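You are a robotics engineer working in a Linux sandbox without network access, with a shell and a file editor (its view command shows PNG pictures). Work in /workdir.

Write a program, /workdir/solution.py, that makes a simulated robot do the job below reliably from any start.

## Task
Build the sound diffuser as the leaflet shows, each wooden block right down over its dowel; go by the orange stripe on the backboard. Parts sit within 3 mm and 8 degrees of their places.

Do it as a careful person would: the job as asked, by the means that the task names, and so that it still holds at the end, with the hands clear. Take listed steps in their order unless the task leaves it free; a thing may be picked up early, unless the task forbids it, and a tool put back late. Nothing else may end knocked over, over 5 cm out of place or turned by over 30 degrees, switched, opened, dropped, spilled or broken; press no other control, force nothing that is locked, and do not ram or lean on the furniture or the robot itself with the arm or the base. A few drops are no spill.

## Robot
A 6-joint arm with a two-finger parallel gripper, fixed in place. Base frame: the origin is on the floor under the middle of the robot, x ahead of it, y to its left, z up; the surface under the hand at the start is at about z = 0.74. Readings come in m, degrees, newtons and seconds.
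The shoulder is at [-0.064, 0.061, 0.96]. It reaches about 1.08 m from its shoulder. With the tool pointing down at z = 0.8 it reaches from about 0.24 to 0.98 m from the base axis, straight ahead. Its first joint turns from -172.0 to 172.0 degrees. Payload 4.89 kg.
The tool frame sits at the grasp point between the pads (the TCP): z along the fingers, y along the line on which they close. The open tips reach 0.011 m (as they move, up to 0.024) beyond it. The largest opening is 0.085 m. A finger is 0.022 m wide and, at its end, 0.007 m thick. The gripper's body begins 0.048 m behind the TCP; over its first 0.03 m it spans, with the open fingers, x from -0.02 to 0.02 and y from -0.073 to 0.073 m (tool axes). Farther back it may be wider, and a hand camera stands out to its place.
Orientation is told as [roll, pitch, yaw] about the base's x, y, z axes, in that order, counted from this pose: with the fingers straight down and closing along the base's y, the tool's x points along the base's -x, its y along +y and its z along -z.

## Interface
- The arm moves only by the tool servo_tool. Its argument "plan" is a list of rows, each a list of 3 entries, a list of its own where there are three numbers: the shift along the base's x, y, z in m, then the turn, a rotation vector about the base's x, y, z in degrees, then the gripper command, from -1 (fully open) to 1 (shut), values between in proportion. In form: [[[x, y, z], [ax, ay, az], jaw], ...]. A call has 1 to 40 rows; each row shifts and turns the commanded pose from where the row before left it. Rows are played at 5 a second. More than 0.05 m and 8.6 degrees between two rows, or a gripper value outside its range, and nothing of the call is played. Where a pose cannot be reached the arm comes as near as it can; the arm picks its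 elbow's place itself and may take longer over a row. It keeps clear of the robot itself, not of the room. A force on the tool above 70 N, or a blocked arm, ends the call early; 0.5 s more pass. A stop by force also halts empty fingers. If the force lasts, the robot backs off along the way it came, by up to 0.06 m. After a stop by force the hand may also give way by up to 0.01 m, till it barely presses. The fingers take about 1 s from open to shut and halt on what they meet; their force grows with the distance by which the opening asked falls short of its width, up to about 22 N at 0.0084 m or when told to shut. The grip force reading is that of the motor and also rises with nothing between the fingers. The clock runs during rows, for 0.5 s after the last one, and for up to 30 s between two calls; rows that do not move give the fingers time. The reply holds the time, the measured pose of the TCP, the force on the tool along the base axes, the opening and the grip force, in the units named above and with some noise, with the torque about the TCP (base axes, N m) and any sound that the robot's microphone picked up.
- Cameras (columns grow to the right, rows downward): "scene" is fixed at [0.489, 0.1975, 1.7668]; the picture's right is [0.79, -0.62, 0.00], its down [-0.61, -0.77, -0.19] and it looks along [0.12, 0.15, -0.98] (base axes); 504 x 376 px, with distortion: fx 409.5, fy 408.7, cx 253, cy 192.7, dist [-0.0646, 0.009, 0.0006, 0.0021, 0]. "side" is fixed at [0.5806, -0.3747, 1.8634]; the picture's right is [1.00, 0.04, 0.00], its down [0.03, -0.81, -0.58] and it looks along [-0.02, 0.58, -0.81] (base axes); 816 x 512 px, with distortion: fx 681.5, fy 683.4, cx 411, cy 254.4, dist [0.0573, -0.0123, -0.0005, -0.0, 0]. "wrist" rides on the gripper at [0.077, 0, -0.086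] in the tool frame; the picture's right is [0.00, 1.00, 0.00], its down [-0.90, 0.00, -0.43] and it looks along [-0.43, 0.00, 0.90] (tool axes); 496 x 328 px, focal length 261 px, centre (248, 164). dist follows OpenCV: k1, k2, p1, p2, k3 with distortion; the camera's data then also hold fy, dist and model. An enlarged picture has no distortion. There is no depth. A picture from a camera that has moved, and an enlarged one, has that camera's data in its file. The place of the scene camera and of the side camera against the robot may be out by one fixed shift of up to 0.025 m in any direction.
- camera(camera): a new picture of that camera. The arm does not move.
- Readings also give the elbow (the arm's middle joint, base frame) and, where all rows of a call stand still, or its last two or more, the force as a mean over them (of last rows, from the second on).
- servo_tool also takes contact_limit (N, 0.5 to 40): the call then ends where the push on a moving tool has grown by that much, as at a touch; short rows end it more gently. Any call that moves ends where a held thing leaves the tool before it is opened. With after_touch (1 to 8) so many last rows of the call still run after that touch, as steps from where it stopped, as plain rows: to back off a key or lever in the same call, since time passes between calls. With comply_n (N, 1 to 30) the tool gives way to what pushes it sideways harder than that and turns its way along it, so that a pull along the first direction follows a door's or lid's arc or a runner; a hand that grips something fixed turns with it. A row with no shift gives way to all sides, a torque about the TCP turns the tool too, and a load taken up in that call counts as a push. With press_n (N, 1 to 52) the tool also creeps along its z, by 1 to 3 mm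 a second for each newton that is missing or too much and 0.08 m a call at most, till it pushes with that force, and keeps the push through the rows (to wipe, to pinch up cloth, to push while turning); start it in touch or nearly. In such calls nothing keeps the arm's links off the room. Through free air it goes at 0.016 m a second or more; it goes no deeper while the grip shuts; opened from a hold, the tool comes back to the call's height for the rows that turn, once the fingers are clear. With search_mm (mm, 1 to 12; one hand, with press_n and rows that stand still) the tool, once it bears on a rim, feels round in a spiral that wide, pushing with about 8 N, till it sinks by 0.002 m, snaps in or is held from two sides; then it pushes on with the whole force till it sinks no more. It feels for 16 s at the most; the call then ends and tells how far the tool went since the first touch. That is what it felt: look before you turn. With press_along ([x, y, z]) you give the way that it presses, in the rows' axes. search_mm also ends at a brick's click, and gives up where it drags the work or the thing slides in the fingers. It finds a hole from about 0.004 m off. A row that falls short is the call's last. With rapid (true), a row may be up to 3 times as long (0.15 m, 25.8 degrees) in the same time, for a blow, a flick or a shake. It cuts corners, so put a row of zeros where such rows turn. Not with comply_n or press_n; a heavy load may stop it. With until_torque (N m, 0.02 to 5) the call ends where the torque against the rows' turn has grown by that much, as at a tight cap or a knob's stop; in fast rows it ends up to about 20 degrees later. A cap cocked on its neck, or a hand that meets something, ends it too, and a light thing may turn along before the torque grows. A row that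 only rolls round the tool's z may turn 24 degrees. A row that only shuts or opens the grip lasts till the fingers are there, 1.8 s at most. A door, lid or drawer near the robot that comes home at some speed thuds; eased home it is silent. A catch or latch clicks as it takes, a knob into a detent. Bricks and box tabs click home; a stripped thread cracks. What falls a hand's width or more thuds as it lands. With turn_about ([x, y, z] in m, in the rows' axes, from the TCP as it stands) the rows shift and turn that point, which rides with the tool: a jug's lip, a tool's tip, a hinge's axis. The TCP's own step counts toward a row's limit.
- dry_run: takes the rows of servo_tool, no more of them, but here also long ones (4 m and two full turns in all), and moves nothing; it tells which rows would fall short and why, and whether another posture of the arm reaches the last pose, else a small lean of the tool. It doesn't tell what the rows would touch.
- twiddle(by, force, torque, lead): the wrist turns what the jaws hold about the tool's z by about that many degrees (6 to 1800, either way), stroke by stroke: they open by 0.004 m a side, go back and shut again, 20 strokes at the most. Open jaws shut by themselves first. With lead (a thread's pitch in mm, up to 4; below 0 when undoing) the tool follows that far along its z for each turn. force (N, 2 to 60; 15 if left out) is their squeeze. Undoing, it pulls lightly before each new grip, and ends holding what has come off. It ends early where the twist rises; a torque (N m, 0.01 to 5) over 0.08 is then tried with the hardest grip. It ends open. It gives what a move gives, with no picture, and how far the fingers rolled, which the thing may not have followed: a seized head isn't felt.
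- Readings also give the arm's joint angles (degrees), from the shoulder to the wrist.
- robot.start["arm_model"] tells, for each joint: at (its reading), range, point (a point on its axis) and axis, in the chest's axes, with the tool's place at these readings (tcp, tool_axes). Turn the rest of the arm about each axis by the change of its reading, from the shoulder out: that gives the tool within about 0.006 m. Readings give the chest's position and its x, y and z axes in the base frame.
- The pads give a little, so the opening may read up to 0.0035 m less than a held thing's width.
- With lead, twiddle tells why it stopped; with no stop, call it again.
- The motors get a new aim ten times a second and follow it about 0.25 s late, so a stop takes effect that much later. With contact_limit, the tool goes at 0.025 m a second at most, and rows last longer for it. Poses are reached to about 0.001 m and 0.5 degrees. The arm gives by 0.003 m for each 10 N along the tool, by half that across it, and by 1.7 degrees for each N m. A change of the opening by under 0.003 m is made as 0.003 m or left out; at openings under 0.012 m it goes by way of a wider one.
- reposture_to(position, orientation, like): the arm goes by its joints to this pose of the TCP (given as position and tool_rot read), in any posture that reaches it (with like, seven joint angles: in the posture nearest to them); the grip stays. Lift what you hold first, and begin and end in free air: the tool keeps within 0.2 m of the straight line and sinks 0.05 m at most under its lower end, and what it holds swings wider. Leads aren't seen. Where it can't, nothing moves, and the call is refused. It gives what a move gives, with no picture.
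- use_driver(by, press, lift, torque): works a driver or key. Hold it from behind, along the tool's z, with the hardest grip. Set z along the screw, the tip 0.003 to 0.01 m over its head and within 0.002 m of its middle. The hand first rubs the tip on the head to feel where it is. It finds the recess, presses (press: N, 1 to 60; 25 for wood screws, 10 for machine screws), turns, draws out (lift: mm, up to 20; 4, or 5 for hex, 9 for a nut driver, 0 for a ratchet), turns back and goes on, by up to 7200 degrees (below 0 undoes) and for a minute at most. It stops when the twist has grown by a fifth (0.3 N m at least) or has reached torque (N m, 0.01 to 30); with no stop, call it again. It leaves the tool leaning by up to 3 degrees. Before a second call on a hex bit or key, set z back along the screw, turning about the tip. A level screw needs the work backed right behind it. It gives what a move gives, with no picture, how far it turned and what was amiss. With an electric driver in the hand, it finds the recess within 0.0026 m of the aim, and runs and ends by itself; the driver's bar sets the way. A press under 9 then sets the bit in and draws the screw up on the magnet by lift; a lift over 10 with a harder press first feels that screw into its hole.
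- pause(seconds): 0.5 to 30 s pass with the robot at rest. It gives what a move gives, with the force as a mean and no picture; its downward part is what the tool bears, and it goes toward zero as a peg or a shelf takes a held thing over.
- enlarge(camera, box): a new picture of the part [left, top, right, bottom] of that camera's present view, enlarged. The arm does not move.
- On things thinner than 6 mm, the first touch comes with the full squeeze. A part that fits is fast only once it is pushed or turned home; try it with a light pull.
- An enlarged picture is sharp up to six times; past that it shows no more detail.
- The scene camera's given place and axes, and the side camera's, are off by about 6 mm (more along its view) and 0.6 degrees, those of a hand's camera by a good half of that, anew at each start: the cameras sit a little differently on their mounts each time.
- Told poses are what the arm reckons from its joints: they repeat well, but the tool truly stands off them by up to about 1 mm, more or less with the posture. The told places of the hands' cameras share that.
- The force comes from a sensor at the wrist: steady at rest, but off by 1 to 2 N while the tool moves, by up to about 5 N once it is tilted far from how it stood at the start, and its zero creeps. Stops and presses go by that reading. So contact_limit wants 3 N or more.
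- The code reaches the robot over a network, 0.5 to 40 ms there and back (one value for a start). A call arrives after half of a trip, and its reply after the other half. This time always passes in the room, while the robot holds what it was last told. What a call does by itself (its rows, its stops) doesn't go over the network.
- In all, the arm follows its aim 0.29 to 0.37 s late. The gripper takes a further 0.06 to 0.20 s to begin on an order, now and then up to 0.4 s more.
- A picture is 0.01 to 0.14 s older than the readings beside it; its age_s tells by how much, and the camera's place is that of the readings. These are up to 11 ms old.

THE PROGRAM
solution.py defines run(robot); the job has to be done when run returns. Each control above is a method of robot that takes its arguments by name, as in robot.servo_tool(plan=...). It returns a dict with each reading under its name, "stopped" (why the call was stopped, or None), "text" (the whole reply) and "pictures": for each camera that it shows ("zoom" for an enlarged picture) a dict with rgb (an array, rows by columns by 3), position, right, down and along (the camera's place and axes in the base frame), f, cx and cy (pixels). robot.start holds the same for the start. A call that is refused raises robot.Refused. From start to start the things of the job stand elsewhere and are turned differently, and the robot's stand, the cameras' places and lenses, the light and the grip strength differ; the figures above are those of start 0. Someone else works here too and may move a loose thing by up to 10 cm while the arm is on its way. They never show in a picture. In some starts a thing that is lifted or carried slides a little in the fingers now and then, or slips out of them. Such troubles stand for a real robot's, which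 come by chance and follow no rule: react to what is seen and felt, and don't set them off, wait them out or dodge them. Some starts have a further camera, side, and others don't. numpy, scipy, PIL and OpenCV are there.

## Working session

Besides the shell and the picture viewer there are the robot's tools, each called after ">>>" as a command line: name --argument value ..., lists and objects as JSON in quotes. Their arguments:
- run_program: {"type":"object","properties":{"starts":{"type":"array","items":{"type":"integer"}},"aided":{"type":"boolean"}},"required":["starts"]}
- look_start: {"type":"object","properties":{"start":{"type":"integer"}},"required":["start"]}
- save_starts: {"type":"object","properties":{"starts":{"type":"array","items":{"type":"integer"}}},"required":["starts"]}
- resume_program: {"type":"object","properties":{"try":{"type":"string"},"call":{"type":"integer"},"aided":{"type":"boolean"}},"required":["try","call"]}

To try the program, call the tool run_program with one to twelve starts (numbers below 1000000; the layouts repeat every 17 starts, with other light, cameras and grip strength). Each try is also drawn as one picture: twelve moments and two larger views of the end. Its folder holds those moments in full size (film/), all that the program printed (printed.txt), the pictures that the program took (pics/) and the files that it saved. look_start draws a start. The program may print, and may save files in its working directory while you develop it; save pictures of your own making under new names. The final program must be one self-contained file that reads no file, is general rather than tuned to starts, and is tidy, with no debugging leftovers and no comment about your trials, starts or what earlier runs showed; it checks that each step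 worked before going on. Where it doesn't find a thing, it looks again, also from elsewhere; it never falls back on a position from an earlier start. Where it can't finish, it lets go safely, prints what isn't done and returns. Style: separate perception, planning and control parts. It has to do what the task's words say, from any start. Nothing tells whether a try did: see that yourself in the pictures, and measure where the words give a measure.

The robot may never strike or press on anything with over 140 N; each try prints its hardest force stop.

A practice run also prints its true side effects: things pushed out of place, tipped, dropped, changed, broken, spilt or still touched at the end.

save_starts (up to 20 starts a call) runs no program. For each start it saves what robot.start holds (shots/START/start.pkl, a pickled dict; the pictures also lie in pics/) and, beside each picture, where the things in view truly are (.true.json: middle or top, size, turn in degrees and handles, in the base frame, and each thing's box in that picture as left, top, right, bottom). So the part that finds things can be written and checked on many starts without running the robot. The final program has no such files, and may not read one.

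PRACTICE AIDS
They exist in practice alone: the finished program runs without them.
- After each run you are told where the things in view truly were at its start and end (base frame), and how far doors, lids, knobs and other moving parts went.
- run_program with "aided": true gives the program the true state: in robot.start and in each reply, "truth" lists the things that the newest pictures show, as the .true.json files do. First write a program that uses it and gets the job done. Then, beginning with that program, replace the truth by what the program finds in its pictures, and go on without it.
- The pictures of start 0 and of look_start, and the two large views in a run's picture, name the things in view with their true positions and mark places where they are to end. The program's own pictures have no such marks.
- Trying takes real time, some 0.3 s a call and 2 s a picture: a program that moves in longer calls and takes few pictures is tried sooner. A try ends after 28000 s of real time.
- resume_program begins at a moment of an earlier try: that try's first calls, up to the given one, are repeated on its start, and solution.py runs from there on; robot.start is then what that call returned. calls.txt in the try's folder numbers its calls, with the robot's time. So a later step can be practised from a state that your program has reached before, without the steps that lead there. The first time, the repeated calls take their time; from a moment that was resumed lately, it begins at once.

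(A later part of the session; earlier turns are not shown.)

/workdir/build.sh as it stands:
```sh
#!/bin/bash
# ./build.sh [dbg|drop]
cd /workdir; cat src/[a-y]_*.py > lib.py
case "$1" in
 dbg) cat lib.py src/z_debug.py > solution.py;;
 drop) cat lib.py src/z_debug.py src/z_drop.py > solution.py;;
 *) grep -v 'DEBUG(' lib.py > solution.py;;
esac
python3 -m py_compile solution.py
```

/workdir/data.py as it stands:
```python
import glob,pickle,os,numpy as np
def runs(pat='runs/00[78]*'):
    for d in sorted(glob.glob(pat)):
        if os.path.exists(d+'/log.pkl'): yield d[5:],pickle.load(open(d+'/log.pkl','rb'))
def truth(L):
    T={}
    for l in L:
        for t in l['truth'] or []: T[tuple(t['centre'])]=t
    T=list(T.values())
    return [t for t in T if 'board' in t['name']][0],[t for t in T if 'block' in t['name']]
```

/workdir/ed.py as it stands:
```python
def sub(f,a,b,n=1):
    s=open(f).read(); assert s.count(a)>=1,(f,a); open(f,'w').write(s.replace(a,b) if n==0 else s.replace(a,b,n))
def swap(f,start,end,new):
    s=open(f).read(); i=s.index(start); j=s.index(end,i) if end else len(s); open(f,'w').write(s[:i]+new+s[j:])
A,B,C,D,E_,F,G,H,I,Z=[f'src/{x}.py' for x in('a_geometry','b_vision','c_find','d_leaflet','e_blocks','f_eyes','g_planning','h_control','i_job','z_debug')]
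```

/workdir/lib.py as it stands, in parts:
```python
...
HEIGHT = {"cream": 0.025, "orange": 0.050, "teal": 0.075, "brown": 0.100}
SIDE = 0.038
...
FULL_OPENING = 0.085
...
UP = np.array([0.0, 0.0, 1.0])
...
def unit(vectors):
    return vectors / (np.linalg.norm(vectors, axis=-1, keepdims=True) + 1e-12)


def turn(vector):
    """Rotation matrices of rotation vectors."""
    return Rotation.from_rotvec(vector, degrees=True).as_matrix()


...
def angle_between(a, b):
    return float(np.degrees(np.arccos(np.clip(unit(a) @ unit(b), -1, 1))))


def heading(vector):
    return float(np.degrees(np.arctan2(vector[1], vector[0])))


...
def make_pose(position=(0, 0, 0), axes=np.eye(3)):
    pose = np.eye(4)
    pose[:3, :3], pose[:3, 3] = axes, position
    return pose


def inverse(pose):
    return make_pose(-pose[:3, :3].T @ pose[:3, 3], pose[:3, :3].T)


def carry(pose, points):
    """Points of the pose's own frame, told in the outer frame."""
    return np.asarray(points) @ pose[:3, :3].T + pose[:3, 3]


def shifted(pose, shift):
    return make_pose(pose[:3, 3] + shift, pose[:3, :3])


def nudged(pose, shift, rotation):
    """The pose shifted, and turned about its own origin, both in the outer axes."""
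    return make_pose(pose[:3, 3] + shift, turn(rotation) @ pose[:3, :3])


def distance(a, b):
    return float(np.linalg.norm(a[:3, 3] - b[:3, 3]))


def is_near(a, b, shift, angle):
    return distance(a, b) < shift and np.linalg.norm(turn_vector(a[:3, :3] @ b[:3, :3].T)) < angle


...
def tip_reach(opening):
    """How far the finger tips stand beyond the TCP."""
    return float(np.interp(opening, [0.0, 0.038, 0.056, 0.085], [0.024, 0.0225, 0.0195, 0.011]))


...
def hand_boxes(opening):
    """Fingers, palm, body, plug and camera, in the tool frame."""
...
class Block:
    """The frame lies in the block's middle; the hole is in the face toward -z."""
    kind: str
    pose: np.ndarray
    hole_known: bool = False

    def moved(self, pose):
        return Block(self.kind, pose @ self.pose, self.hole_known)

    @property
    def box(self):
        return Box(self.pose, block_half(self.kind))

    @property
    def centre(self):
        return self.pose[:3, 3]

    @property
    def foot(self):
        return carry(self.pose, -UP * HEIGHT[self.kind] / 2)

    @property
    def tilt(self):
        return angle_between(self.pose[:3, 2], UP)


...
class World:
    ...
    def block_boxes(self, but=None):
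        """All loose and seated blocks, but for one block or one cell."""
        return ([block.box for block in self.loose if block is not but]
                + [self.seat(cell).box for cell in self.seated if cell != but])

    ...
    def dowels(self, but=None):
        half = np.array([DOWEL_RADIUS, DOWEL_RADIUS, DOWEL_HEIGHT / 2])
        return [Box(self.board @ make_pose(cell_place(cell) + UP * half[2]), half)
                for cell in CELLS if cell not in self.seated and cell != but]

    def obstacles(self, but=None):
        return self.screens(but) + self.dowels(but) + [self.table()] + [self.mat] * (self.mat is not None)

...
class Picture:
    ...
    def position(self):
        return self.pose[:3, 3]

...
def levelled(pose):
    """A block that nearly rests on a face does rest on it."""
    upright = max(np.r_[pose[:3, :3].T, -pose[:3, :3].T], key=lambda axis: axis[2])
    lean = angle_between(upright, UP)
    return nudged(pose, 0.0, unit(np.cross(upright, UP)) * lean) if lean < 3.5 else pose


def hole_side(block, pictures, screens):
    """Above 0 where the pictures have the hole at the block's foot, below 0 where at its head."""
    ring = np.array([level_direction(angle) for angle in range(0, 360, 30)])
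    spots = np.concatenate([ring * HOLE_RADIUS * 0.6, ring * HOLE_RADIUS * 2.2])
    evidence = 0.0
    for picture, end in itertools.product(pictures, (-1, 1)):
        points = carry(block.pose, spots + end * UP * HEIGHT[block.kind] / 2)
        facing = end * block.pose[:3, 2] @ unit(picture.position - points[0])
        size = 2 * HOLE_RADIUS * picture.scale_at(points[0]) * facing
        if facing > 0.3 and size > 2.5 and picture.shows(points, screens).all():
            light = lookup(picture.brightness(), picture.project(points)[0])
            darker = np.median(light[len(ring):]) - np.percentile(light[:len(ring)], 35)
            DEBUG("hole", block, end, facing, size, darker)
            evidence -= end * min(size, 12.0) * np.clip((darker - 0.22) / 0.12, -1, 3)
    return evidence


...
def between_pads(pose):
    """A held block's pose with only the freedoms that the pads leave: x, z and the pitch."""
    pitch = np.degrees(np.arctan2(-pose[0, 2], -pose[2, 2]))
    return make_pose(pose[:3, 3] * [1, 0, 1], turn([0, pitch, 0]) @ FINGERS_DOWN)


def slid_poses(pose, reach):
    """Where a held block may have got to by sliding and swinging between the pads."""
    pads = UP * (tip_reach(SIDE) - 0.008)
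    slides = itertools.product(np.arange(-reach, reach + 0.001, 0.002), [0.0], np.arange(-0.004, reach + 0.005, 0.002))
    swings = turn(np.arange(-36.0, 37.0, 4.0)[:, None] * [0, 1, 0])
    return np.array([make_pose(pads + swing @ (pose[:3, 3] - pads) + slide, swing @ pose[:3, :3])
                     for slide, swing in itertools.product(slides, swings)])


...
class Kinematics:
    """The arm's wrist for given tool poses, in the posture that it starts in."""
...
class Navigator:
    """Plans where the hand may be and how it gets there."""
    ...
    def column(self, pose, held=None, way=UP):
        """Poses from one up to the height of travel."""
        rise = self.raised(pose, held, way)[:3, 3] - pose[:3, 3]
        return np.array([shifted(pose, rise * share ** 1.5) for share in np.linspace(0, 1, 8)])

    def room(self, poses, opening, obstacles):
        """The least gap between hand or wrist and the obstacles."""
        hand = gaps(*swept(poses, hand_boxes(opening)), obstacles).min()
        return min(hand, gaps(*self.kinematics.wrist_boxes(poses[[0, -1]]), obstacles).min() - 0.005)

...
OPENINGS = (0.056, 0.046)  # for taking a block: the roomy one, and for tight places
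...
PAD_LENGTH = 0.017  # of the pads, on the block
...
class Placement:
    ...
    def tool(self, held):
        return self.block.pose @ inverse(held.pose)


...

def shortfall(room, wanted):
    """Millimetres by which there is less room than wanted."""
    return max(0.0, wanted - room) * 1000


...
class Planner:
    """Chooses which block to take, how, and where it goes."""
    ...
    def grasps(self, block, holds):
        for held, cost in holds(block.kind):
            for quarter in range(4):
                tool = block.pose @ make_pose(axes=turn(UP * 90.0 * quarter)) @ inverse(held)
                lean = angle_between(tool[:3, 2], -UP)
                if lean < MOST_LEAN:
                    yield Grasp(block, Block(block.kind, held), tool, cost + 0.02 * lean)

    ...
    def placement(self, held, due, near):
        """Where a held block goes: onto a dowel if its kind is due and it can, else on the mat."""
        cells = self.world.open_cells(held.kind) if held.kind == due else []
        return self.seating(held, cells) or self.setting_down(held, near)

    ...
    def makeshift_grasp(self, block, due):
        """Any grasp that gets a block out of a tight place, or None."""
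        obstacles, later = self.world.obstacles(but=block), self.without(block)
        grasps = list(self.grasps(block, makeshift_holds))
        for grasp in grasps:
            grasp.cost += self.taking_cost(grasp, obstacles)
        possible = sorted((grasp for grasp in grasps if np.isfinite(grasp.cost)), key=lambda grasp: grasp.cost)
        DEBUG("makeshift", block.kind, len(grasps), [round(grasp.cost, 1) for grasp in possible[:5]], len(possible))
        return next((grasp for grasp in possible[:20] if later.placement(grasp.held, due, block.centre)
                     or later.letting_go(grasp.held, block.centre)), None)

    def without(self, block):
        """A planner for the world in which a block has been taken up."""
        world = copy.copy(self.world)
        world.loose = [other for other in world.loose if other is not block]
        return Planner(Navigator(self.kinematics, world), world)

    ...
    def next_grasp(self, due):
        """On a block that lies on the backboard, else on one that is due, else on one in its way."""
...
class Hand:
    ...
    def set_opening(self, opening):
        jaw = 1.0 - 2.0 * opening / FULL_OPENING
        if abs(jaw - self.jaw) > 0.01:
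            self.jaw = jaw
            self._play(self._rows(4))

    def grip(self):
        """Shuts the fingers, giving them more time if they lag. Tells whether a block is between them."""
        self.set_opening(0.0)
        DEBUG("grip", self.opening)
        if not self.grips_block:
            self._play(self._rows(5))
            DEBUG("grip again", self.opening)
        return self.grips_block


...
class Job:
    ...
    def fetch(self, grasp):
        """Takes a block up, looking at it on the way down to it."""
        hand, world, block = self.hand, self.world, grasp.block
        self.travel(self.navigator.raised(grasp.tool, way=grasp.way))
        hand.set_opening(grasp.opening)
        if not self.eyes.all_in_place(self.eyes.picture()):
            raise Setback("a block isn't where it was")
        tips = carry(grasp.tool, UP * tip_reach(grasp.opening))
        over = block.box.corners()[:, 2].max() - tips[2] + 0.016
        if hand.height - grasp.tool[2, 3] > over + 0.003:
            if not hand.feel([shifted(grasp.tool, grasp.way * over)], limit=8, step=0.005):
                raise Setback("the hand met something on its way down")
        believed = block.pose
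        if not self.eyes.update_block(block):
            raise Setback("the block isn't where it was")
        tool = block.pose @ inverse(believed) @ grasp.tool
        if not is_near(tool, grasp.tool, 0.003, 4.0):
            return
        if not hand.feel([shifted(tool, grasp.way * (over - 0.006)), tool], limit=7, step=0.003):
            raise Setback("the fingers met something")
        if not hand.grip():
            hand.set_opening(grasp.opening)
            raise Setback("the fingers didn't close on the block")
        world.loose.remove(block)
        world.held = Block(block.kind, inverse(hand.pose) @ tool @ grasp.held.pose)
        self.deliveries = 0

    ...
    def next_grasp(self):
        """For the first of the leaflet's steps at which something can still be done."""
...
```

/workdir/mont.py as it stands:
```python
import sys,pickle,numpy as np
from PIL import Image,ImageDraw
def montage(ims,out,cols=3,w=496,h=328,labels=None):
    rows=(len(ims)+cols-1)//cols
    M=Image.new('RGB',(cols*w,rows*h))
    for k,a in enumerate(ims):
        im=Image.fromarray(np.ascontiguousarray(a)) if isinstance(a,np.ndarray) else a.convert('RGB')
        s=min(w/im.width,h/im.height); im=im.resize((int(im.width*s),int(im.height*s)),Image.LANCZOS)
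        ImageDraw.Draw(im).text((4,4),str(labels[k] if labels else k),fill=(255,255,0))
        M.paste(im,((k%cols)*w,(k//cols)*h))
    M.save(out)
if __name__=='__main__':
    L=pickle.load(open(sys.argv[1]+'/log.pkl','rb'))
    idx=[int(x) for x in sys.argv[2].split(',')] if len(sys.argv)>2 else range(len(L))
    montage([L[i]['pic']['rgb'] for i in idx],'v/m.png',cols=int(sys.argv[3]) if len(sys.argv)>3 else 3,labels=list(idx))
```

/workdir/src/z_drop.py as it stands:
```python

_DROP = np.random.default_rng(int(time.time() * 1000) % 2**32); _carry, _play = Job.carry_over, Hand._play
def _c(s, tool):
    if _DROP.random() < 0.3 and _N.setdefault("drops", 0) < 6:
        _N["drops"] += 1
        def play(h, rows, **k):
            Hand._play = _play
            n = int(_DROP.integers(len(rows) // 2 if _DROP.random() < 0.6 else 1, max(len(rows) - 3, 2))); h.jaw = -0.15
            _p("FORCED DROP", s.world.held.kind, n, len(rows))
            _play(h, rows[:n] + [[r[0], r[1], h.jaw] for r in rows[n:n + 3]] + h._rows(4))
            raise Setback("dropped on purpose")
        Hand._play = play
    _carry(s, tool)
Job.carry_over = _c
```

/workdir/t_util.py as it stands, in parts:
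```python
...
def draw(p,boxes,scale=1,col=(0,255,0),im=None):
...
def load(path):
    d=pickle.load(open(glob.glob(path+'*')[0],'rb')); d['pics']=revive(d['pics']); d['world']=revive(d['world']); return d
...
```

>>> run_program --starts '[41,49,58,60,61]' --aided true

```text
start 41: the program ran to its end; ended at 1289 s after 693 calls; force stops 0; side effects: none; picture: runs/021_start41/film.png
truly, at the start (base frame, m): diffuser backboard middle [0.693, 0.482, 0.766], turned -45.0 degrees; diffuser block middle [0.51, 0.516, 0.763], turned 114.0 degrees; diffuser block middle [0.814, 0.314, 0.763], turned 15.0 degrees; diffuser block middle [0.834, 0.221, 0.763], turned -147.0 degrees; diffuser block middle [0.452, 0.644, 0.776], turned -127.0 degrees; diffuser block middle [0.488, 0.601, 0.763], turned -47.0 degrees; diffuser block middle [0.705, 0.212, 0.759], turned 66.0 degrees; diffuser block middle [0.597, 0.607, 0.776], turned -4.0 degrees; diffuser block middle [0.892, 0.343, 0.776], turned 130.0 degrees; diffuser block middle [0.92, 0.247, 0.788], turned 172.0 degrees; diffuser block middle [0.512, 0.718, 0.788], turned 114.0 degrees; diffuser block middle [0.539, 0.649, 0.788], turned -47.0 degrees; diffuser block middle [0.821, 0.423, 0.788], turned 133.0 degrees; diffuser block middle [0.925, 0.391, 0.801], turned -43.0 degrees; diffuser block middle [0.972, 0.307, 0.801], turned -138.0 degrees; diffuser block middle [0.547, 0.768, 0.801], turned -43.0 degrees
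truly, at the end (base frame, m): diffuser backboard middle [0.694, 0.482, 0.766], turned -45.0 degrees; diffuser block middle [0.669, 0.541, 0.781], turned 45.0 degrees; diffuser block middle [0.753, 0.514, 0.781], turned 45.0 degrees; diffuser block middle [0.697, 0.4, 0.781], turned -45.0 degrees; diffuser block middle [0.697, 0.457, 0.794], turned 135.0 degrees; diffuser block middle [0.641, 0.456, 0.781], turned -44.0 degrees; diffuser block middle [0.612, 0.485, 0.794], turned 135.0 degrees; diffuser block middle [0.697, 0.514, 0.794], turned -135.0 degrees; diffuser block middle [0.781, 0.485, 0.794], turned 136.0 degrees; diffuser block middle [0.696, 0.57, 0.806], turned -135.0 degrees; diffuser block middle [0.754, 0.457, 0.806], turned -135.0 degrees; diffuser block middle [0.669, 0.429, 0.806], turned -135.0 degrees; diffuser block middle [0.668, 0.486, 0.806], turned 136.0 degrees; diffuser block middle [0.724, 0.428, 0.819], turned 45.0 degrees; diffuser block middle [0.64, 0.513, 0.819], turned 135.0 degrees; diffuser block middle [0.725, 0.485, 0.819], turned -45.0 degrees
Looking again, since dropped on purpose.
Looking again, since dropped on purpose.
Looking again, since dropped on purpose.
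Looking again, since dropped on purpose.
Looking again, since dropped on purpose.
Looking again, since dropped on purpose.
Done: all blocks are down on their dowels as the leaflet shows.

start 49: the program ran to its end; ended at 1719 s after 786 calls; force stops 0; side effects: none; picture: runs/021_start49/film.png
truly, at the start (base frame, m): diffuser backboard middle [0.623, 0.552, 0.766], turned -45.0 degrees; diffuser block middle [0.413, 0.617, 0.763], turned 44.0 degrees; diffuser block middle [0.727, 0.334, 0.763], turned -43.0 degrees; diffuser block middle [0.752, 0.266, 0.763], turned -143.0 degrees; diffuser block middle [0.349, 0.711, 0.776], turned -42.0 degrees; diffuser block middle [0.414, 0.694, 0.763], turned 33.0 degrees; diffuser block middle [0.68, 0.381, 0.776], turned -163.0 degrees; diffuser block middle [0.502, 0.651, 0.776], turned 41.0 degrees; diffuser block middle [0.781, 0.373, 0.776], turned -114.0 degrees; diffuser block middle [0.846, 0.342, 0.788], turned -54.0 degrees; diffuser block middle [0.409, 0.8, 0.788], turned 171.0 degrees; diffuser block middle [0.468, 0.72, 0.788], turned -47.0 degrees; diffuser block middle [0.735, 0.453, 0.788], turned -47.0 degrees; diffuser block middle [0.84, 0.441, 0.801], turned 22.0 degrees; diffuser block middle [0.909, 0.406, 0.801], turned -46.0 degrees; diffuser block middle [0.501, 0.838, 0.801], turned 48.0 degrees
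truly, at the end (base frame, m): diffuser backboard middle [0.623, 0.553, 0.766], turned -45.0 degrees; diffuser block middle [0.67, 0.567, 0.795], turned -152.0 degrees; diffuser block middle [0.57, 0.527, 0.781], turned -45.0 degrees; diffuser block middle [0.598, 0.612, 0.781], turned -45.0 degrees; diffuser block middle [0.541, 0.556, 0.794], turned -135.0 degrees; diffuser block middle [0.626, 0.471, 0.781], turned 135.0 degrees; diffuser block middle [0.626, 0.584, 0.794], turned -135.0 degrees; diffuser block middle [0.626, 0.528, 0.794], turned -45.0 degrees; diffuser block middle [0.781, 0.373, 0.776], turned -114.0 degrees; diffuser block middle [0.627, 0.64, 0.806], turned -45.0 degrees; diffuser block middle [0.598, 0.556, 0.806], turned 45.0 degrees; diffuser block middle [0.598, 0.499, 0.806], turned -135.0 degrees; diffuser block middle [0.683, 0.527, 0.806], turned -45.0 degrees; diffuser block middle [0.654, 0.612, 0.819], turned 45.0 degrees; diffuser block middle [0.424, 0.644, 0.77], turned 30.0 degrees; diffuser block middle [0.57, 0.584, 0.819], turned -45.0 degrees
Looking again, since dropped on purpose.
Looking again, since dropped on purpose.
Looking again, since dropped on purpose.
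Looking again, since the block has left the fingers.
Looking again, since dropped on purpose.
Looking again, since dropped on purpose.
Looking again, since the block has left the fingers.
Looking again, since the block has left the fingers.
Looking again, since dropped on purpose.
Not done: these blocks aren't on their dowels: 1 cream, 1 orange, 1 brown.

start 58: the program ran to its end; ended at 1017 s after 532 calls; force stops 0; side effects: none; picture: runs/021_start58/film.png
truly, at the start (base frame, m): diffuser backboard middle [0.693, 0.482, 0.766], turned -45.0 degrees; diffuser block middle [0.51, 0.516, 0.763], turned 114.0 degrees; diffuser block middle [0.814, 0.314, 0.763], turned 15.0 degrees; diffuser block middle [0.834, 0.221, 0.763], turned -147.0 degrees; diffuser block middle [0.452, 0.644, 0.776], turned -127.0 degrees; diffuser block middle [0.488, 0.601, 0.763], turned -47.0 degrees; diffuser block middle [0.705, 0.212, 0.759], turned 66.0 degrees; diffuser block middle [0.597, 0.607, 0.776], turned -4.0 degrees; diffuser block middle [0.892, 0.343, 0.776], turned 130.0 degrees; diffuser block middle [0.92, 0.247, 0.788], turned 172.0 degrees; diffuser block middle [0.512, 0.718, 0.788], turned 114.0 degrees; diffuser block middle [0.539, 0.649, 0.788], turned -47.0 degrees; diffuser block middle [0.821, 0.423, 0.788], turned 133.0 degrees; diffuser block middle [0.925, 0.391, 0.801], turned -43.0 degrees; diffuser block middle [0.972, 0.307, 0.801], turned -138.0 degrees; diffuser block middle [0.547, 0.768, 0.801], turned -43.0 degrees
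truly, at the end (base frame, m): diffuser backboard middle [0.694, 0.482, 0.766], turned -45.0 degrees; diffuser block middle [0.668, 0.542, 0.781], turned 135.0 degrees; diffuser block middle [0.753, 0.513, 0.781], turned 45.0 degrees; diffuser block middle [0.697, 0.4, 0.781], turned -45.0 degrees; diffuser block middle [0.697, 0.457, 0.794], turned -135.0 degrees; diffuser block middle [0.64, 0.456, 0.781], turned -135.0 degrees; diffuser block middle [0.782, 0.484, 0.794], turned -135.0 degrees; diffuser block middle [0.697, 0.514, 0.794], turned -135.0 degrees; diffuser block middle [0.612, 0.485, 0.794], turned 135.0 degrees; diffuser block middle [0.697, 0.57, 0.806], turned -135.0 degrees; diffuser block middle [0.669, 0.485, 0.806], turned -45.0 degrees; diffuser block middle [0.754, 0.457, 0.806], turned 135.0 degrees; diffuser block middle [0.669, 0.428, 0.806], turned -45.0 degrees; diffuser block middle [0.924, 0.392, 0.801], turned -43.0 degrees; diffuser block middle [0.972, 0.307, 0.801], turned -138.0 degrees; diffuser block middle [0.725, 0.485, 0.819], turned -45.0 degrees
Looking again, since dropped on purpose.
Looking again, since dropped on purpose.
Looking again, since dropped on purpose.
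Stopping: Refused('the rows must be a list of 1 to 40 entries').
Not done: these blocks aren't on their dowels: 2 brown.

start 60: the program ran to its end; ended at 2369 s after 1083 calls; force stops 0; side effects: none; picture: runs/021_start60/film.png
truly, at the start (base frame, m): diffuser backboard middle [0.658, 0.446, 0.766], turned -45.0 degrees; diffuser block middle [0.457, 0.484, 0.763], turned -29.0 degrees; diffuser block middle [0.719, 0.203, 0.763], turned -79.0 degrees; diffuser block middle [0.784, 0.154, 0.763], turned -105.0 degrees; diffuser block middle [0.384, 0.605, 0.776], turned -42.0 degrees; diffuser block middle [0.416, 0.526, 0.763], turned 132.0 degrees; diffuser block middle [0.741, 0.27, 0.776], turned 133.0 degrees; diffuser block middle [0.598, 0.601, 0.776], turned -2.0 degrees; diffuser block middle [0.861, 0.3, 0.776], turned 122.0 degrees; diffuser block middle [0.881, 0.237, 0.788], turned -54.0 degrees; diffuser block middle [0.478, 0.674, 0.788], turned 110.0 degrees; diffuser block middle [0.503, 0.614, 0.788], turned -47.0 degrees; diffuser block middle [0.806, 0.357, 0.788], turned -70.0 degrees; diffuser block middle [0.889, 0.355, 0.801], turned -43.0 degrees; diffuser block middle [0.945, 0.3, 0.801], turned -46.0 degrees; diffuser block middle [0.512, 0.733, 0.801], turned -43.0 degrees
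truly, at the end (base frame, m): diffuser backboard middle [0.658, 0.447, 0.766], turned -45.0 degrees; diffuser block middle [0.605, 0.421, 0.781], turned -45.0 degrees; diffuser block middle [0.633, 0.506, 0.781], turned 45.0 degrees; diffuser block middle [0.718, 0.478, 0.781], turned -135.0 degrees; diffuser block middle [0.746, 0.449, 0.794], turned -135.0 degrees; diffuser block middle [0.662, 0.364, 0.781], turned 135.0 degrees; diffuser block middle [0.66, 0.478, 0.794], turned 45.0 degrees; diffuser block middle [0.661, 0.421, 0.794], turned 135.0 degrees; diffuser block middle [0.576, 0.449, 0.794], turned -135.0 degrees; diffuser block middle [0.633, 0.392, 0.806], turned 135.0 degrees; diffuser block middle [0.633, 0.449, 0.806], turned -45.0 degrees; diffuser block middle [0.66, 0.534, 0.806], turned -135.0 degrees; diffuser block middle [0.717, 0.421, 0.806], turned -135.0 degrees; diffuser block middle [0.689, 0.393, 0.819], turned 45.0 degrees; diffuser block middle [0.604, 0.478, 0.819], turned 135.0 degrees; diffuser block middle [0.69, 0.449, 0.819], turned -135.0 degrees
Looking again, since dropped on purpose.
Looking again, since a block isn't where it was.
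Looking again, since dropped on purpose.
Looking again, since dropped on purpose.
Looking again, since dropped on purpose.
Looking again, since dropped on purpose.
Looking again, since the block isn't where it was.
Looking again, since dropped on purpose.
Looking again, since the block has left the fingers.
Done: all blocks are down on their dowels as the leaflet shows.

start 61: the program ran to its end; ended at 1481 s after 766 calls; force stops 0; side effects: none; picture: runs/021_start61/film.png
truly, at the start (base frame, m): diffuser backboard middle [0.623, 0.411, 0.766], turned -45.0 degrees; diffuser block middle [0.459, 0.46, 0.763], turned -49.0 degrees; diffuser block middle [0.727, 0.193, 0.763], turned -43.0 degrees; diffuser block middle [0.753, 0.14, 0.763], turned -123.0 degrees; diffuser block middle [0.366, 0.581, 0.776], turned -32.0 degrees; diffuser block middle [0.404, 0.515, 0.763], turned -38.0 degrees; diffuser block middle [0.674, 0.234, 0.776], turned 142.0 degrees; diffuser block middle [0.541, 0.555, 0.776], turned -132.0 degrees; diffuser block middle [0.779, 0.251, 0.776], turned -126.0 degrees; diffuser block middle [0.829, 0.181, 0.788], turned -140.0 degrees; diffuser block middle [0.431, 0.663, 0.788], turned -42.0 degrees; diffuser block middle [0.492, 0.594, 0.788], turned 16.0 degrees; diffuser block middle [0.712, 0.312, 0.788], turned -91.0 degrees; diffuser block middle [0.834, 0.303, 0.801], turned -139.0 degrees; diffuser block middle [0.885, 0.249, 0.801], turned -33.0 degrees; diffuser block middle [0.492, 0.689, 0.801], turned 107.0 degrees
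truly, at the end (base frame, m): diffuser backboard middle [0.623, 0.411, 0.766], turned -45.0 degrees; diffuser block middle [0.597, 0.471, 0.781], turned -135.0 degrees; diffuser block middle [0.569, 0.386, 0.781], turned 45.0 degrees; diffuser block middle [0.626, 0.329, 0.781], turned 45.0 degrees; diffuser block middle [0.711, 0.414, 0.794], turned -45.0 degrees; diffuser block middle [0.683, 0.442, 0.781], turned -135.0 degrees; diffuser block middle [0.541, 0.413, 0.794], turned -45.0 degrees; diffuser block middle [0.626, 0.442, 0.794], turned 135.0 degrees; diffuser block middle [0.626, 0.386, 0.794], turned 45.0 degrees; diffuser block middle [0.598, 0.414, 0.806], turned -45.0 degrees; diffuser block middle [0.682, 0.386, 0.806], turned -135.0 degrees; diffuser block middle [0.625, 0.499, 0.806], turned -45.0 degrees; diffuser block middle [0.597, 0.357, 0.806], turned 45.0 degrees; diffuser block middle [0.57, 0.442, 0.819], turned -45.0 degrees; diffuser block middle [0.654, 0.471, 0.819], turned -135.0 degrees; diffuser block middle [0.654, 0.358, 0.819], turned 45.0 degrees
Looking again, since dropped on purpose.
Looking again, since dropped on purpose.
Looking again, since dropped on purpose.
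Looking again, since dropped on purpose.
Looking again, since dropped on purpose.
Looking again, since dropped on purpose.
Looking again, since the block has left the fingers.
Done: all blocks are down on their dowels as the leaflet shows.
```

```bash
cd /workdir; rm -rf runs/021*/pics; grep -A14 "crash" runs/021_start58/dbg.txt | tail -12 | cut -c1-160; grep -v "seed\|hole\|held\|lineup\|board m\|seated\|grip\|block m\|calib\|dump" runs/021_start49/dbg.txt | cut -c1-150 | tail -120
```

```text
    ~~~~~~~~~^^
  File "solution.py", line 2243, in build
    if not self.step():
           ~~~~~~~~~^^
  File "solution.py", line 2215, in step
    self.deliver(self.due if self.deliveries <= MOST_SEATINGS else None)
    ~~~~~~~~~~~~^^^^^^^^^^^^^^^^^^^^^^^^^^^^^^^^^^^^^^^^^^^^^^^^^^^^^^^^
  File "solution.py", line 2093, in deliver
    self.carry_over(placement.tool(held))
    ~~~~~~~~~~~~~~~^^^^^^^^^^^^^^^^^^^^^^
  File "solution.py", line 2374, in _c
    _carry(s, tool)
[736] plan none
[736] makeshift cream 252 [] 0
[736] plan none
[736] makeshift cream 252 [] 0
[736] plan none
[736] makeshift cream 252 [] 0
[736] plan none
[736] makeshift cream 252 [] 0
[736] plan none
[736] makeshift cream 252 [] 0
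[736] plan none
[736] makeshift cream 252 [] 0
[736] plan none
[736] makeshift cream 252 [] 0
[736] plan none
[736] makeshift cream 252 [] 0
[736] plan none
[736] makeshift cream 252 [] 0
[736] plan none
[736] makeshift cream 252 [] 0
[736] plan none
[736] makeshift cream 252 [] 0
[736] plan none
[736] makeshift cream 252 [] 0
[736] plan none
[736] makeshift cream 252 [] 0
[736] plan none
[736] makeshift cream 252 [] 0
[736] plan none
[736] makeshift cream 252 [] 0
[736] plan none
[736] makeshift cream 252 [] 0
[736] plan none
[736] makeshift cream 252 [] 0
[736] plan none
[736] makeshift cream 252 [] 0
[736] PLAN brown [539.12 698.59 801.77] tilt0 pitch0 open0.056 cost0.2 cpu261
[754] lowered 1.0 [-0.6 -1.   2.5]
[757] plan none
[757] makeshift cream 252 [] 0
[757] plan none
[757] makeshift cream 252 [] 0
[757] plan none
[757] makeshift cream 252 [] 0
[757] plan none
[757] makeshift cream 252 [] 0
[757] plan none
[757] makeshift cream 252 [] 0
[757] plan none
[757] makeshift cream 252 [] 0
[757] plan none
[757] makeshift cream 252 [] 0
[757] plan none
[757] makeshift cream 252 [] 0
[757] plan none
[757] makeshift cream 252 [] 0
[757] plan none
[757] makeshift cream 252 [] 0
[757] plan none
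[757] makeshift cream 252 [] 0
[757] plan none
[757] makeshift cream 252 [] 0
[757] plan none
[757] makeshift cream 252 [] 0
[757] plan none
[757] makeshift cream 252 [] 0
[757] plan none
[757] makeshift cream 252 [] 0
[757] plan none
[757] makeshift cream 252 [] 0
[757] plan none
[757] makeshift cream 252 [] 0
[757] plan none
[757] makeshift cream 252 [] 0
[757] plan none
[757] makeshift cream 252 [] 0
[757] plan none
[757] makeshift cream 252 [] 0
[757] plan none
[757] makeshift cream 252 [] 0
[757] plan none
[757] makeshift cream 252 [] 0
[757] plan none
[757] makeshift cream 252 [] 0
[757] plan none
[757] makeshift cream 252 [] 0
[757] plan none
[757] makeshift cream 252 [] 0
[757] plan none
[757] makeshift cream 252 [] 0
[757] plan none
[757] makeshift cream 252 [] 0
[757] plan none
[757] makeshift cream 252 [] 0
[757] plan none
[757] makeshift cream 252 [] 0
[777] survey: missing [0, 0, 0, 0] mat [326. 698.  11.] 45 cpu273
[777]     cream [669.99 567.32 795.34] tilt89 err[-0.01  0.32  0.34] tilt90
[777]     brown [424.16 644.48 769.87] tilt90 err[ 0.16  0.48 -0.13] tilt90
[777] plan none
[777] makeshift cream 252 [] 0
[777] plan none
[777] makeshift cream 252 [] 0
[777] plan none
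[777] makeshift cream 252 [] 0
[777] plan none
[777] makeshift cream 252 [] 0
[777] plan none
[777] makeshift cream 252 [] 0
[777] plan none
[777] makeshift cream 252 [] 0
[777] plan none
[777] makeshift cream 252 [] 0
[777] plan none
[777] makeshift cream 252 [] 0
[777] plan none
[777] makeshift cream 252 [] 0
[777] plan none
[777] makeshift cream 252 [] 0
[786] END cpu278
```

```bash
cd /workdir; grep -A24 "crash" runs/021_start58/dbg.txt | tail -8 | cut -c1-160; grep "PLAN\|SETBACK\|FORCED\|survey: \|    cream\|    brown\|dump.*survey" runs/021_start49/dbg.txt | tail -62 | cut -c1-110; cat > /tmp/s.py <<'E'
import sys; sys.path.insert(0,'/workdir')
from t_util import *
f=sorted(glob.glob('runs/021_start49/d*survey*'))[-1]; print(f)
d=load(f[:-4]); w=d['world']
P=d['pics']; idx=sorted(range(len(P)),key=lambda i:np.linalg.norm(P[i].position[:2]-w.board[:2,3]))[:2]
ims=[draw(P[i],w.block_boxes(),2) for i in idx]; montage(ims,'v/m.png',cols=2,labels=idx)
for b in w.loose: print(b.kind,carry(inverse(w.board),b.centre)*1000,b.tilt,heading((inverse(w.board)@b.pose)[:3,2]))
print(w.seated)
E
python3 /tmp/s.py
```

```text
    self.hand.move(navigator.lowered([start] + navigator.route(start, navigator.raised(tool, held))))
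    ~~~~~~~~~~~~~~^^^^^^^^^^^^^^^^^^^^^^^^^^^^^^^^^^^^^^^^^^^^^^^^^^^^^^^^^^^^^^^^^^^^^^^^^^^^^^^^^^^
  File "solution.py", line 1870, in move
    if not self.follow(waypoints, step):
           ~~~~~~~~~~~^^^^^^^^^^^^^^^^^
  File "solution.py", line 1862, in follow
    self._play(rows[first:first + 40], **options)
    ~~~~~~~~~~^^^^^^^^^^^^^^^^^^^^^^^^^^^^^^^^^^^
[177]     cream [669.6  567.09 794.58] tilt90 err[ 0.6   0.09 -0.42] tilt90
[177]     cream [451.37 675.88 763.63] tilt180 err[0.37 0.88 0.63] tilt180
[177]     cream [589.83 597.27 788.9 ] tilt30 err[ 0.83  0.27 -0.1 ] tilt28
[177] dump 9 survey
[177] PLAN cream [589.83 597.27 788.9 ] tilt30 pitch0 open0.056 cost2.4 cpu53
[198] PLAN cream [451.37 675.88 763.63] tilt180 pitch135 open0.046 cost82.7 cpu58
[206] FORCED DROP cream 13 31
[207] SETBACK dropped on purpose
[229] survey: missing [0, 0, 0, 0] mat [326. 698.  11.] 45 cpu65
[229]     cream [669.57 567.02 794.87] tilt90 err[ 0.57  0.02 -0.13] tilt90
[229]     cream [439.14 601.11 770.94] tilt90 err[0.14 0.11 0.94] tilt90
[229] dump 11 survey
[231] PLAN cream [439.14 601.11 770.94] tilt90 pitch75 open0.056 cost69.8 cpu91
[240] FORCED DROP cream 20 31
[241] SETBACK dropped on purpose
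[263] survey: missing [0, 0, 0, 0] mat [326. 698.  11.] 45 cpu97
[263]     cream [669.71 566.98 794.76] tilt90 err[ 0.71 -0.02 -0.24] tilt90
[263]     cream [438.51 597.32 770.63] tilt90 err[0.51 0.32 0.63] tilt90
[263] dump 13 survey
[263] PLAN cream [438.51 597.32 770.63] tilt90 pitch53 open0.046 cost46.5 cpu129
[281] PLAN cream [405.41 623.41 765.83] tilt1 pitch0 open0.056 cost1.3 cpu132
[320] PLAN cream [747.01 284.19 764.05] tilt1 pitch0 open0.056 cost1.3 cpu138
[367] survey: missing [0, 0, 0, 0] mat [326. 698.  11.] 45 cpu146
[367]     cream [669.71 567.2  794.89] tilt90 err[ 0.71  0.2  -0.11] tilt90
[367] dump 14 survey
[367] PLAN orange [502.83 650.74 776.43] tilt0 pitch0 open0.056 cost0.2 cpu148
[399] PLAN orange [349.82 712.1  776.11] tilt0 pitch0 open0.056 cost0.3 cpu152
[420] PLAN orange [680.16 381.6  776.45] tilt0 pitch0 open0.056 cost0.3 cpu156
[441] PLAN teal [735.9  452.9  788.91] tilt0 pitch0 open0.056 cost30.0 cpu165
[449] SETBACK the block has left the fingers
[471] survey: missing [0, 0, 0, 0] mat [326. 702.  11.] 45 cpu171
[471]     cream [670.01 567.22 794.87] tilt90 err[ 1.01  0.22 -0.13] tilt90
[471] dump 16 survey
[471] PLAN teal [735.88 453.09 788.62] tilt0 pitch0 open0.056 cost30.0 cpu180
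[509] survey: missing [0, 0, 0, 0] mat [326. 698.  11.] 45 cpu188
[509]     cream [669.93 567.1  795.19] tilt90 err[0.93 0.1  0.19] tilt90
[509] dump 17 survey
[509] PLAN teal [681.04 365.82 788.41] tilt0 pitch0 open0.056 cost0.2 cpu190
[530] PLAN teal [409.91 800.38 788.4 ] tilt0 pitch0 open0.056 cost0.2 cpu196
[565] PLAN teal [468.7  720.6  788.39] tilt0 pitch0 open0.056 cost0.3 cpu202
[586] PLAN teal [846.3  342.5  788.47] tilt0 pitch0 open0.056 cost0.6 cpu208
[608] PLAN brown [840.59 441.66 801.33] tilt0 pitch8 open0.056 cost1.1 cpu216
[632] PLAN brown [910.32 406.62 800.54] tilt0 pitch23 open0.056 cost3.4 cpu224
[642] SETBACK the block has left the fingers
[663] survey: missing [0, 0, 0, 0] mat [326. 698.  11.] 45 cpu229
[663]     cream [669.98 567.27 795.41] tilt90 err[-0.02  0.27  0.41] tilt90
[663]     brown [794.7  500.26 770.67] tilt90 err[0.7  0.26 0.67] tilt90
[663] dump 19 survey
[665] PLAN brown [794.7  500.26 770.67] tilt90 pitch75 open0.056 cost69.8 cpu233
[683] PLAN brown [532.32 784.34 800.9 ] tilt0 pitch15 open0.046 cost5.4 cpu241
[703] PLAN brown [502.13 839.17 800.47] tilt0 pitch23 open0.056 cost3.5 cpu249
[712] FORCED DROP brown 9 19
[713] SETBACK dropped on purpose
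[734] survey: missing [0, 0, 0, 0] mat [326. 698.  11.] 45 cpu254
[734]     cream [670.05 567.27 795.46] tilt90 err[0.05 0.27 0.46] tilt90
[734]     brown [424.19 644.77 769.71] tilt90 err[ 0.19  0.77 -0.29] tilt90
[734] dump 21 survey
[736] PLAN brown [539.12 698.59 801.77] tilt0 pitch0 open0.056 cost0.2 cpu261
[777] survey: missing [0, 0, 0, 0] mat [326. 698.  11.] 45 cpu273
[777]     cream [669.99 567.32 795.34] tilt89 err[-0.01  0.32  0.34] tilt90
[777]     brown [424.16 644.48 769.87] tilt90 err[ 0.16  0.48 -0.13] tilt90
[777] dump 22 survey
runs/021_start49/d22_survey.pkl
orange [239.19 -19.57   8.12] 0.00011459347208369784 -107.67219805139455
cream [22.5  38.26 27.06] 89.35692377106174 -17.14868066263418
brown [-205.69  -81.37    1.5 ] 89.999999988416 165.41314475816907
{(0, 2): 'cream', (3, 0): 'cream', (1, 0): 'cream', (2, 1): 'orange', (0, 0): 'orange', (1, 2): 'orange', (3, 2): 'teal', (1, 1): 'teal', (2, 0): 'teal', (0, 3): 'teal', (1, 3): 'brown', (3, 1): 'brown', (0, 1): 'brown'}
```

View /workdir/v/m.png

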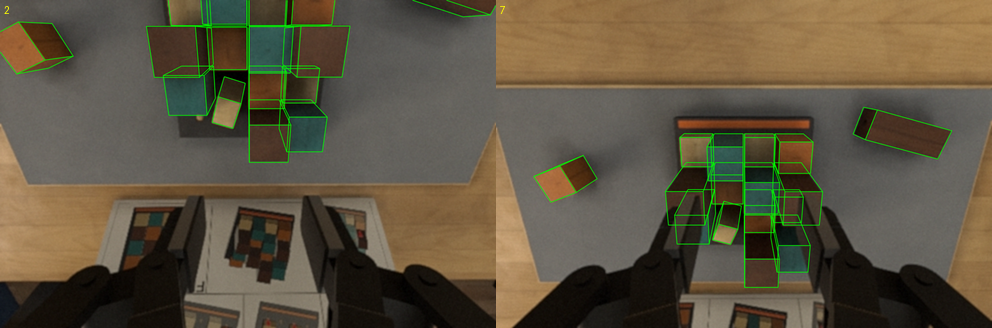

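```bash
cd /workdir; grep -n "SIDE\|OPENING" src/[e-i]_*.py | cut -c1-170
```

```text
src/e_blocks.py:8:ON_ITS_SIDE = turn([90.0, 0.0, 0.0])
src/e_blocks.py:9:UPSIDE_DOWN = make_pose(axes=turn([0.0, 180.0, 0.0]))
src/e_blocks.py:61:    poses[lying, :3, :3] = ON_ITS_SIDE
src/e_blocks.py:64:    poses[:, 2, 3] = rng.choice(floors, count) + np.where(lying, SIDE, HEIGHT[kind]) / 2
src/e_blocks.py:86:            pose = pose if pose[2, 2] > 0 else pose @ UPSIDE_DOWN
src/e_blocks.py:185:    pads = UP * (tip_reach(SIDE) - 0.008)
src/f_eyes.py:124:                block.pose = block.pose @ UPSIDE_DOWN
src/g_planning.py:89:        boxes = hand_boxes(SIDE)[:2] + hand_boxes(FULL_OPENING)[4:] + ([held.box] if held else [])
src/g_planning.py:109:        boxes = hand_boxes(SIDE if held else FULL_OPENING) + ([held.box] if held else [])
src/g_planning.py:125:        boxes, obstacles = hand_boxes(SIDE) + [self.world.held.box], self.world.obstacles()
src/g_planning.py:210:OPENINGS = (0.056, 0.046)  # for taking a block: the roomy one, and for tight places
src/g_planning.py:211:RELEASE_OPENING = 0.046
src/g_planning.py:223:    opening: float = OPENINGS[0]
src/g_planning.py:246:    return inverse(make_pose(np.array([x, 0.0, z]) + axes[:, 2] * (PAD_LENGTH / 2 - tip_reach(SIDE)), axes))
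src/g_planning.py:251:    pads = carry(inverse(held.pose), UP * (tip_reach(SIDE) - PAD_LENGTH / 2))
src/g_planning.py:257:    return np.linalg.norm(np.cross(pose[:3, 2], CAMERA_PLACE - pose[:3, 3])) < SIDE / 2 + 0.01
src/g_planning.py:284:        xs, zs = (np.linspace(inset - half, half - inset, int(half / 0.007) + 1) for half in (SIDE / 2, top))
src/g_planning.py:328:        closed = navigator.room(lift, SIDE, obstacles)
src/g_planning.py:333:        for extra, opening in enumerate(OPENINGS):
src/g_planning.py:349:        room = min(self.navigator.room(column, RELEASE_OPENING, obstacles),
src/g_planning.py:350:                   self.navigator.room(column[:1], SIDE, obstacles))
src/g_planning.py:430:        lowest = max(held.box.corners()[:, 2].max(), tip_reach(SIDE) + 0.002)
src/h_control.py:20:        self.jaw = 1.0 - 2.0 * min(self.opening / FULL_OPENING, 1.0)
src/h_control.py:40:        return self.jaw > 0.9 and abs(self.opening - SIDE) < 0.004
src/h_control.py:74:        jaw = 1.0 - 2.0 * opening / FULL_OPENING
src/i_job.py:186:        self.hand.set_opening(RELEASE_OPENING)
src/i_job.py:337:            hand.set_opening(FULL_OPENING)
src/i_job.py:365:        hand.set_opening(FULL_OPENING)
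```

```bash
cd /workdir; cat > /tmp/p.py <<'E'
import sys; sys.path.insert(0,'/workdir')
from ed import *
sub(A,'''    @property
    def tilt(self):
        return angle_between(self.pose[:3, 2], UP)
''','''    @property
    def tilt(self):
        return angle_between(self.pose[:3, 2], UP)

    @property
    def span(self):
        """The width between the pads, of a block that is told in the tool frame."""
        return HEIGHT[self.kind] if abs(self.pose[1, 2]) > 0.7 else SIDE
''')
sub(A,'''def distance(a, b):''','''def squared(pose, direction):
    """The pose turned by the least that brings one of its axes onto a direction."""
    axis = max(np.r_[pose[:3, :3].T, -pose[:3, :3].T], key=lambda axis: axis @ direction)
    return nudged(pose, 0.0, unit(np.cross(axis, direction)) * angle_between(axis, direction))


def distance(a, b):''')
swap(E_,'    upright = max(np.r_','def hole_side(','''    flat = squared(pose, UP)
    return flat if is_near(flat, pose, 0.001, 3.5) else pose


''')
swap(E_,'    pitch = np.degrees(np.arctan2(-pose[0, 2]','def slid_poses(','''    closing = np.array([0.0, 1.0, 0.0])
    return shifted(squared(pose, closing), -closing * pose[1, 3])


''')
sub(G,'boxes = hand_boxes(SIDE if held else FULL_OPENING) + ([held.box] if held else [])','boxes = hand_boxes(held.span) + [held.box] if held else hand_boxes(FULL_OPENING)')
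sub(G,'boxes, obstacles = hand_boxes(SIDE) + [self.world.held.box], self.world.obstacles()','boxes, obstacles = hand_boxes(self.world.held.span) + [self.world.held.box], self.world.obstacles()')
sub(G,'''OPENINGS = (0.056, 0.046)  # for taking a block: the roomy one, and for tight places
RELEASE_OPENING = 0.046
''','''WIDE_PLAY, TIGHT_PLAY = 0.018, 0.008  # by which the open fingers are wider than their block
''')
sub(G,'opening: float = OPENINGS[0]','opening: float = FULL_OPENING')
sub(G,'UP * (tip_reach(SIDE) - PAD_LENGTH / 2))\n    return bool','UP * (tip_reach(held.span) - PAD_LENGTH / 2))\n    return bool')
sub(G,'closed = navigator.room(lift, SIDE, obstacles)','closed = navigator.room(lift, grasp.held.span, obstacles)')
sub(G,'''        for extra, opening in enumerate(OPENINGS):
''','''        for extra, play in enumerate((WIDE_PLAY, TIGHT_PLAY)):
            opening = min(grasp.held.span + play, FULL_OPENING)
''')
sub(G,'''self.navigator.room(column, RELEASE_OPENING, obstacles),
                   self.navigator.room(column[:1], SIDE, obstacles))''','''self.navigator.room(column, held.span + TIGHT_PLAY, obstacles),
                   self.navigator.room(column[:1], held.span, obstacles))''')
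sub(G,'tip_reach(SIDE) + 0.002)','tip_reach(held.span) + 0.002)')
sub(G,'''def shortfall(room, wanted):''','''def end_holds(kind):
    """Holds across a block's two ends, for one that is wedged between dowels."""
    if HEIGHT[kind] + TIGHT_PLAY < FULL_OPENING:
        for depth, pitch, roll in itertools.product((0.009, 0.013, 0.017), np.arange(45.0, 135.0, 7.5), (-90, 90)):
            centre = UP * (tip_reach(HEIGHT[kind]) - PAD_LENGTH / 2 + depth)
            yield make_pose(centre, turn([0, pitch, 0]) @ turn([roll, 0, 0])), 300 * depth


def shortfall(room, wanted):''')
sub(G,'grasps = list(self.grasps(block, makeshift_holds))','grasps = [*self.grasps(block, makeshift_holds), *self.grasps(block, end_holds)]')
sub(H,'''        self.jaw = 1.0 - 2.0 * min(self.opening / FULL_OPENING, 1.0)
''','''        self.jaw = 1.0 - 2.0 * min(self.opening / FULL_OPENING, 1.0)
        self.span = SIDE  # of the block that the fingers last shut on
''')
sub(H,'abs(self.opening - SIDE) < 0.004','abs(self.opening - self.span) < 0.004')
sub(H,'''    def grip(self):
        """Shuts the fingers, giving them more time if they lag. Tells whether a block is between them."""
''','''    def grip(self, span):
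        """Shuts the fingers, giving them more time if they lag. Tells whether they hold a block of that span."""
        self.span = span
''')
sub(I,'if not hand.grip():','if not hand.grip(grasp.held.span):')
sub(I,'self.hand.set_opening(RELEASE_OPENING)','self.hand.set_opening(self.hand.span + TIGHT_PLAY)')
sub('src/z_drop.py','max(len(rows) - 3, 2)));','max(len(rows) - 3, 2))); n = min(n, 33);')
sub('src/z_drop.py','h.jaw = -0.15','h.jaw = 1 - 2 * (h.span + 0.011) / 0.085')
E
python3 /tmp/p.py && ./build.sh dbg && cat > /tmp/s.py <<'E'
import sys; sys.path.insert(0,'/workdir')
from t_util import *
import lib,time
lib.DEBUG=lambda t,*a: print(t,*a) if t=='makeshift' else None
for n in ('d09','d22'):
    d=load('runs/021_start49/'+n); w=d['world']
    K=Kinematics(d['start']); P=Planner(Navigator(K,w),w)
    b=[b for b in w.loose if b.kind=='cream' and abs(b.centre[0]-.67)<.01][0]
    t=time.time(); g=P.makeshift_grasp(b,'cream'); print(n,time.time()-t, g and (g.cost,g.opening,g.held.span,angle_between(g.tool[:3,2],-UP)))
    if g:
        pl=P.without(b).placement(g.held,'cream',b.centre); print(pl and (pl.cost,pl.block.centre,pl.block.tilt))
    g=P.next_grasp('cream'); print(g and (g.block.kind,g.block.centre,g.cell,g.held.span))
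E
python3 /tmp/s.py; grep -n "FORCED\|dump\|SETBACK" runs/021_start49/dbg.txt | head -14
```

```text
makeshift cream 336 [2.8, 2.8, 2.9, 2.9, 3.1] 26
d09 0.40900540351867676 (2.752710454174831, 0.043, 0.025, 2.6355227087415725)
(np.float64(60.41624161222921), array([0.77, 0.25, 0.77]), 89.99999999999999)
('cream', array([0.59, 0.6 , 0.79]), None, 0.038)
makeshift cream 336 [] 0
d22 0.19018840789794922 None
makeshift cream 336 [] 0
makeshift cream 336 [] 0
makeshift cream 336 [] 0
makeshift cream 336 [] 0
makeshift cream 336 [] 0
makeshift cream 336 [] 0
makeshift cream 336 [] 0
makeshift cream 336 [] 0
makeshift cream 336 [] 0
None
48:[49] dump 1 survey
53:[58] FORCED DROP cream 14 18
54:[59] SETBACK dropped on purpose
55:[59] dump 2 setback
77:[81] dump 3 survey
84:[90] FORCED DROP cream 3 19
85:[91] SETBACK dropped on purpose
86:[91] dump 4 setback
109:[113] dump 5 survey
117:[122] FORCED DROP cream 10 32
118:[123] SETBACK dropped on purpose
119:[123] dump 6 setback
162:[145] dump 7 survey
170:[155] SETBACK the block has left the fingers
```

```bash
cd /workdir; grep "    cream" runs/021_start49/dbg.txt | head -8 | cut -c1-90
```

```text
[49]     cream [753.06 266.34 764.31] tilt0 err[1.06 0.34 1.31] tilt0
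[49]     cream [413.75 617.5  763.47] tilt0 err[0.75 0.5  0.47] tilt0
[49]     cream [727.84 334.17 763.85] tilt0 err[0.84 0.17 0.85] tilt0
[49]     cream [414.29 694.85 763.21] tilt0 err[0.29 0.85 0.21] tilt0
[81]     cream [752.88 266.26 764.37] tilt0 err[0.88 0.26 1.37] tilt0
[81]     cream [727.87 334.43 763.79] tilt0 err[0.87 0.43 0.79] tilt0
[81]     cream [414.3  694.35 763.81] tilt0 err[0.3  0.35 0.81] tilt0
[81]     cream [669.61 567.01 794.77] tilt90 err[ 0.61  0.01 -0.23] tilt90
```

>>> resume_program --try "021_start49" --call 59 --aided true

```text
start 49: the program crashed; ended at 135 s after 0 calls; force stops 0; side effects: none; picture: runs/022_start49/film.png
truly, at the start (base frame, m): diffuser backboard middle [0.623, 0.552, 0.766], turned -45.0 degrees; diffuser block middle [0.413, 0.617, 0.763], turned 44.0 degrees; diffuser block middle [0.727, 0.334, 0.763], turned -43.0 degrees; diffuser block middle [0.752, 0.266, 0.763], turned -143.0 degrees; diffuser block middle [0.349, 0.711, 0.776], turned -42.0 degrees; diffuser block middle [0.414, 0.694, 0.763], turned 33.0 degrees; diffuser block middle [0.68, 0.381, 0.776], turned -163.0 degrees; diffuser block middle [0.502, 0.651, 0.776], turned 41.0 degrees; diffuser block middle [0.781, 0.373, 0.776], turned -114.0 degrees; diffuser block middle [0.846, 0.342, 0.788], turned -54.0 degrees; diffuser block middle [0.409, 0.8, 0.788], turned 171.0 degrees; diffuser block middle [0.468, 0.72, 0.788], turned -47.0 degrees; diffuser block middle [0.735, 0.453, 0.788], turned -47.0 degrees; diffuser block middle [0.84, 0.441, 0.801], turned 22.0 degrees; diffuser block middle [0.909, 0.406, 0.801], turned -46.0 degrees; diffuser block middle [0.501, 0.838, 0.801], turned 48.0 degrees
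truly, at the end (base frame, m): diffuser backboard middle [0.623, 0.552, 0.766], turned -45.0 degrees; diffuser block middle [0.669, 0.567, 0.795], turned -152.0 degrees; diffuser block middle [0.727, 0.334, 0.763], turned -43.0 degrees; diffuser block middle [0.752, 0.266, 0.763], turned -143.0 degrees; diffuser block middle [0.349, 0.711, 0.776], turned -42.0 degrees; diffuser block middle [0.414, 0.694, 0.763], turned 33.0 degrees; diffuser block middle [0.68, 0.381, 0.776], turned -163.0 degrees; diffuser block middle [0.502, 0.651, 0.776], turned 41.0 degrees; diffuser block middle [0.781, 0.373, 0.776], turned -114.0 degrees; diffuser block middle [0.846, 0.342, 0.788], turned -54.0 degrees; diffuser block middle [0.409, 0.8, 0.788], turned 171.0 degrees; diffuser block middle [0.468, 0.72, 0.788], turned -47.0 degrees; diffuser block middle [0.735, 0.453, 0.788], turned -47.0 degrees; diffuser block middle [0.84, 0.441, 0.801], turned 22.0 degrees; diffuser block middle [0.909, 0.406, 0.801], turned -46.0 degrees; diffuser block middle [0.501, 0.838, 0.801], turned 48.0 degrees
Traceback (most recent call last):
  File "solution.py", line 2380, in run
    try: _run(_Spy(robot))
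         ~~~~^^^^^^^^^^^^^
  File "solution.py", line 2297, in run
    job = Job(robot)
  File "solution.py", line 2373, in _i
    def _i(s, robot): _J["job"] = s; _init(s, robot)
                                     ~~~~~^^^^^^^^^^
  File "solution.py", line 1933, in __init__
    self.eyes = Eyes(robot, self.hand, self.world)
                ~~~~^^^^^^^^^^^^^^^^^^^^^^^^^^^^^^
  File "solution.py", line 1137, in __init__
    self.lens = Picture(robot.start["pictures"]["wrist"]).moved(inverse(tool_pose(robot.start)))
                        ~~~~~~~~~~~~~~~~~~~~~~~^^^^^^^^^
KeyError: 'wrist'
```

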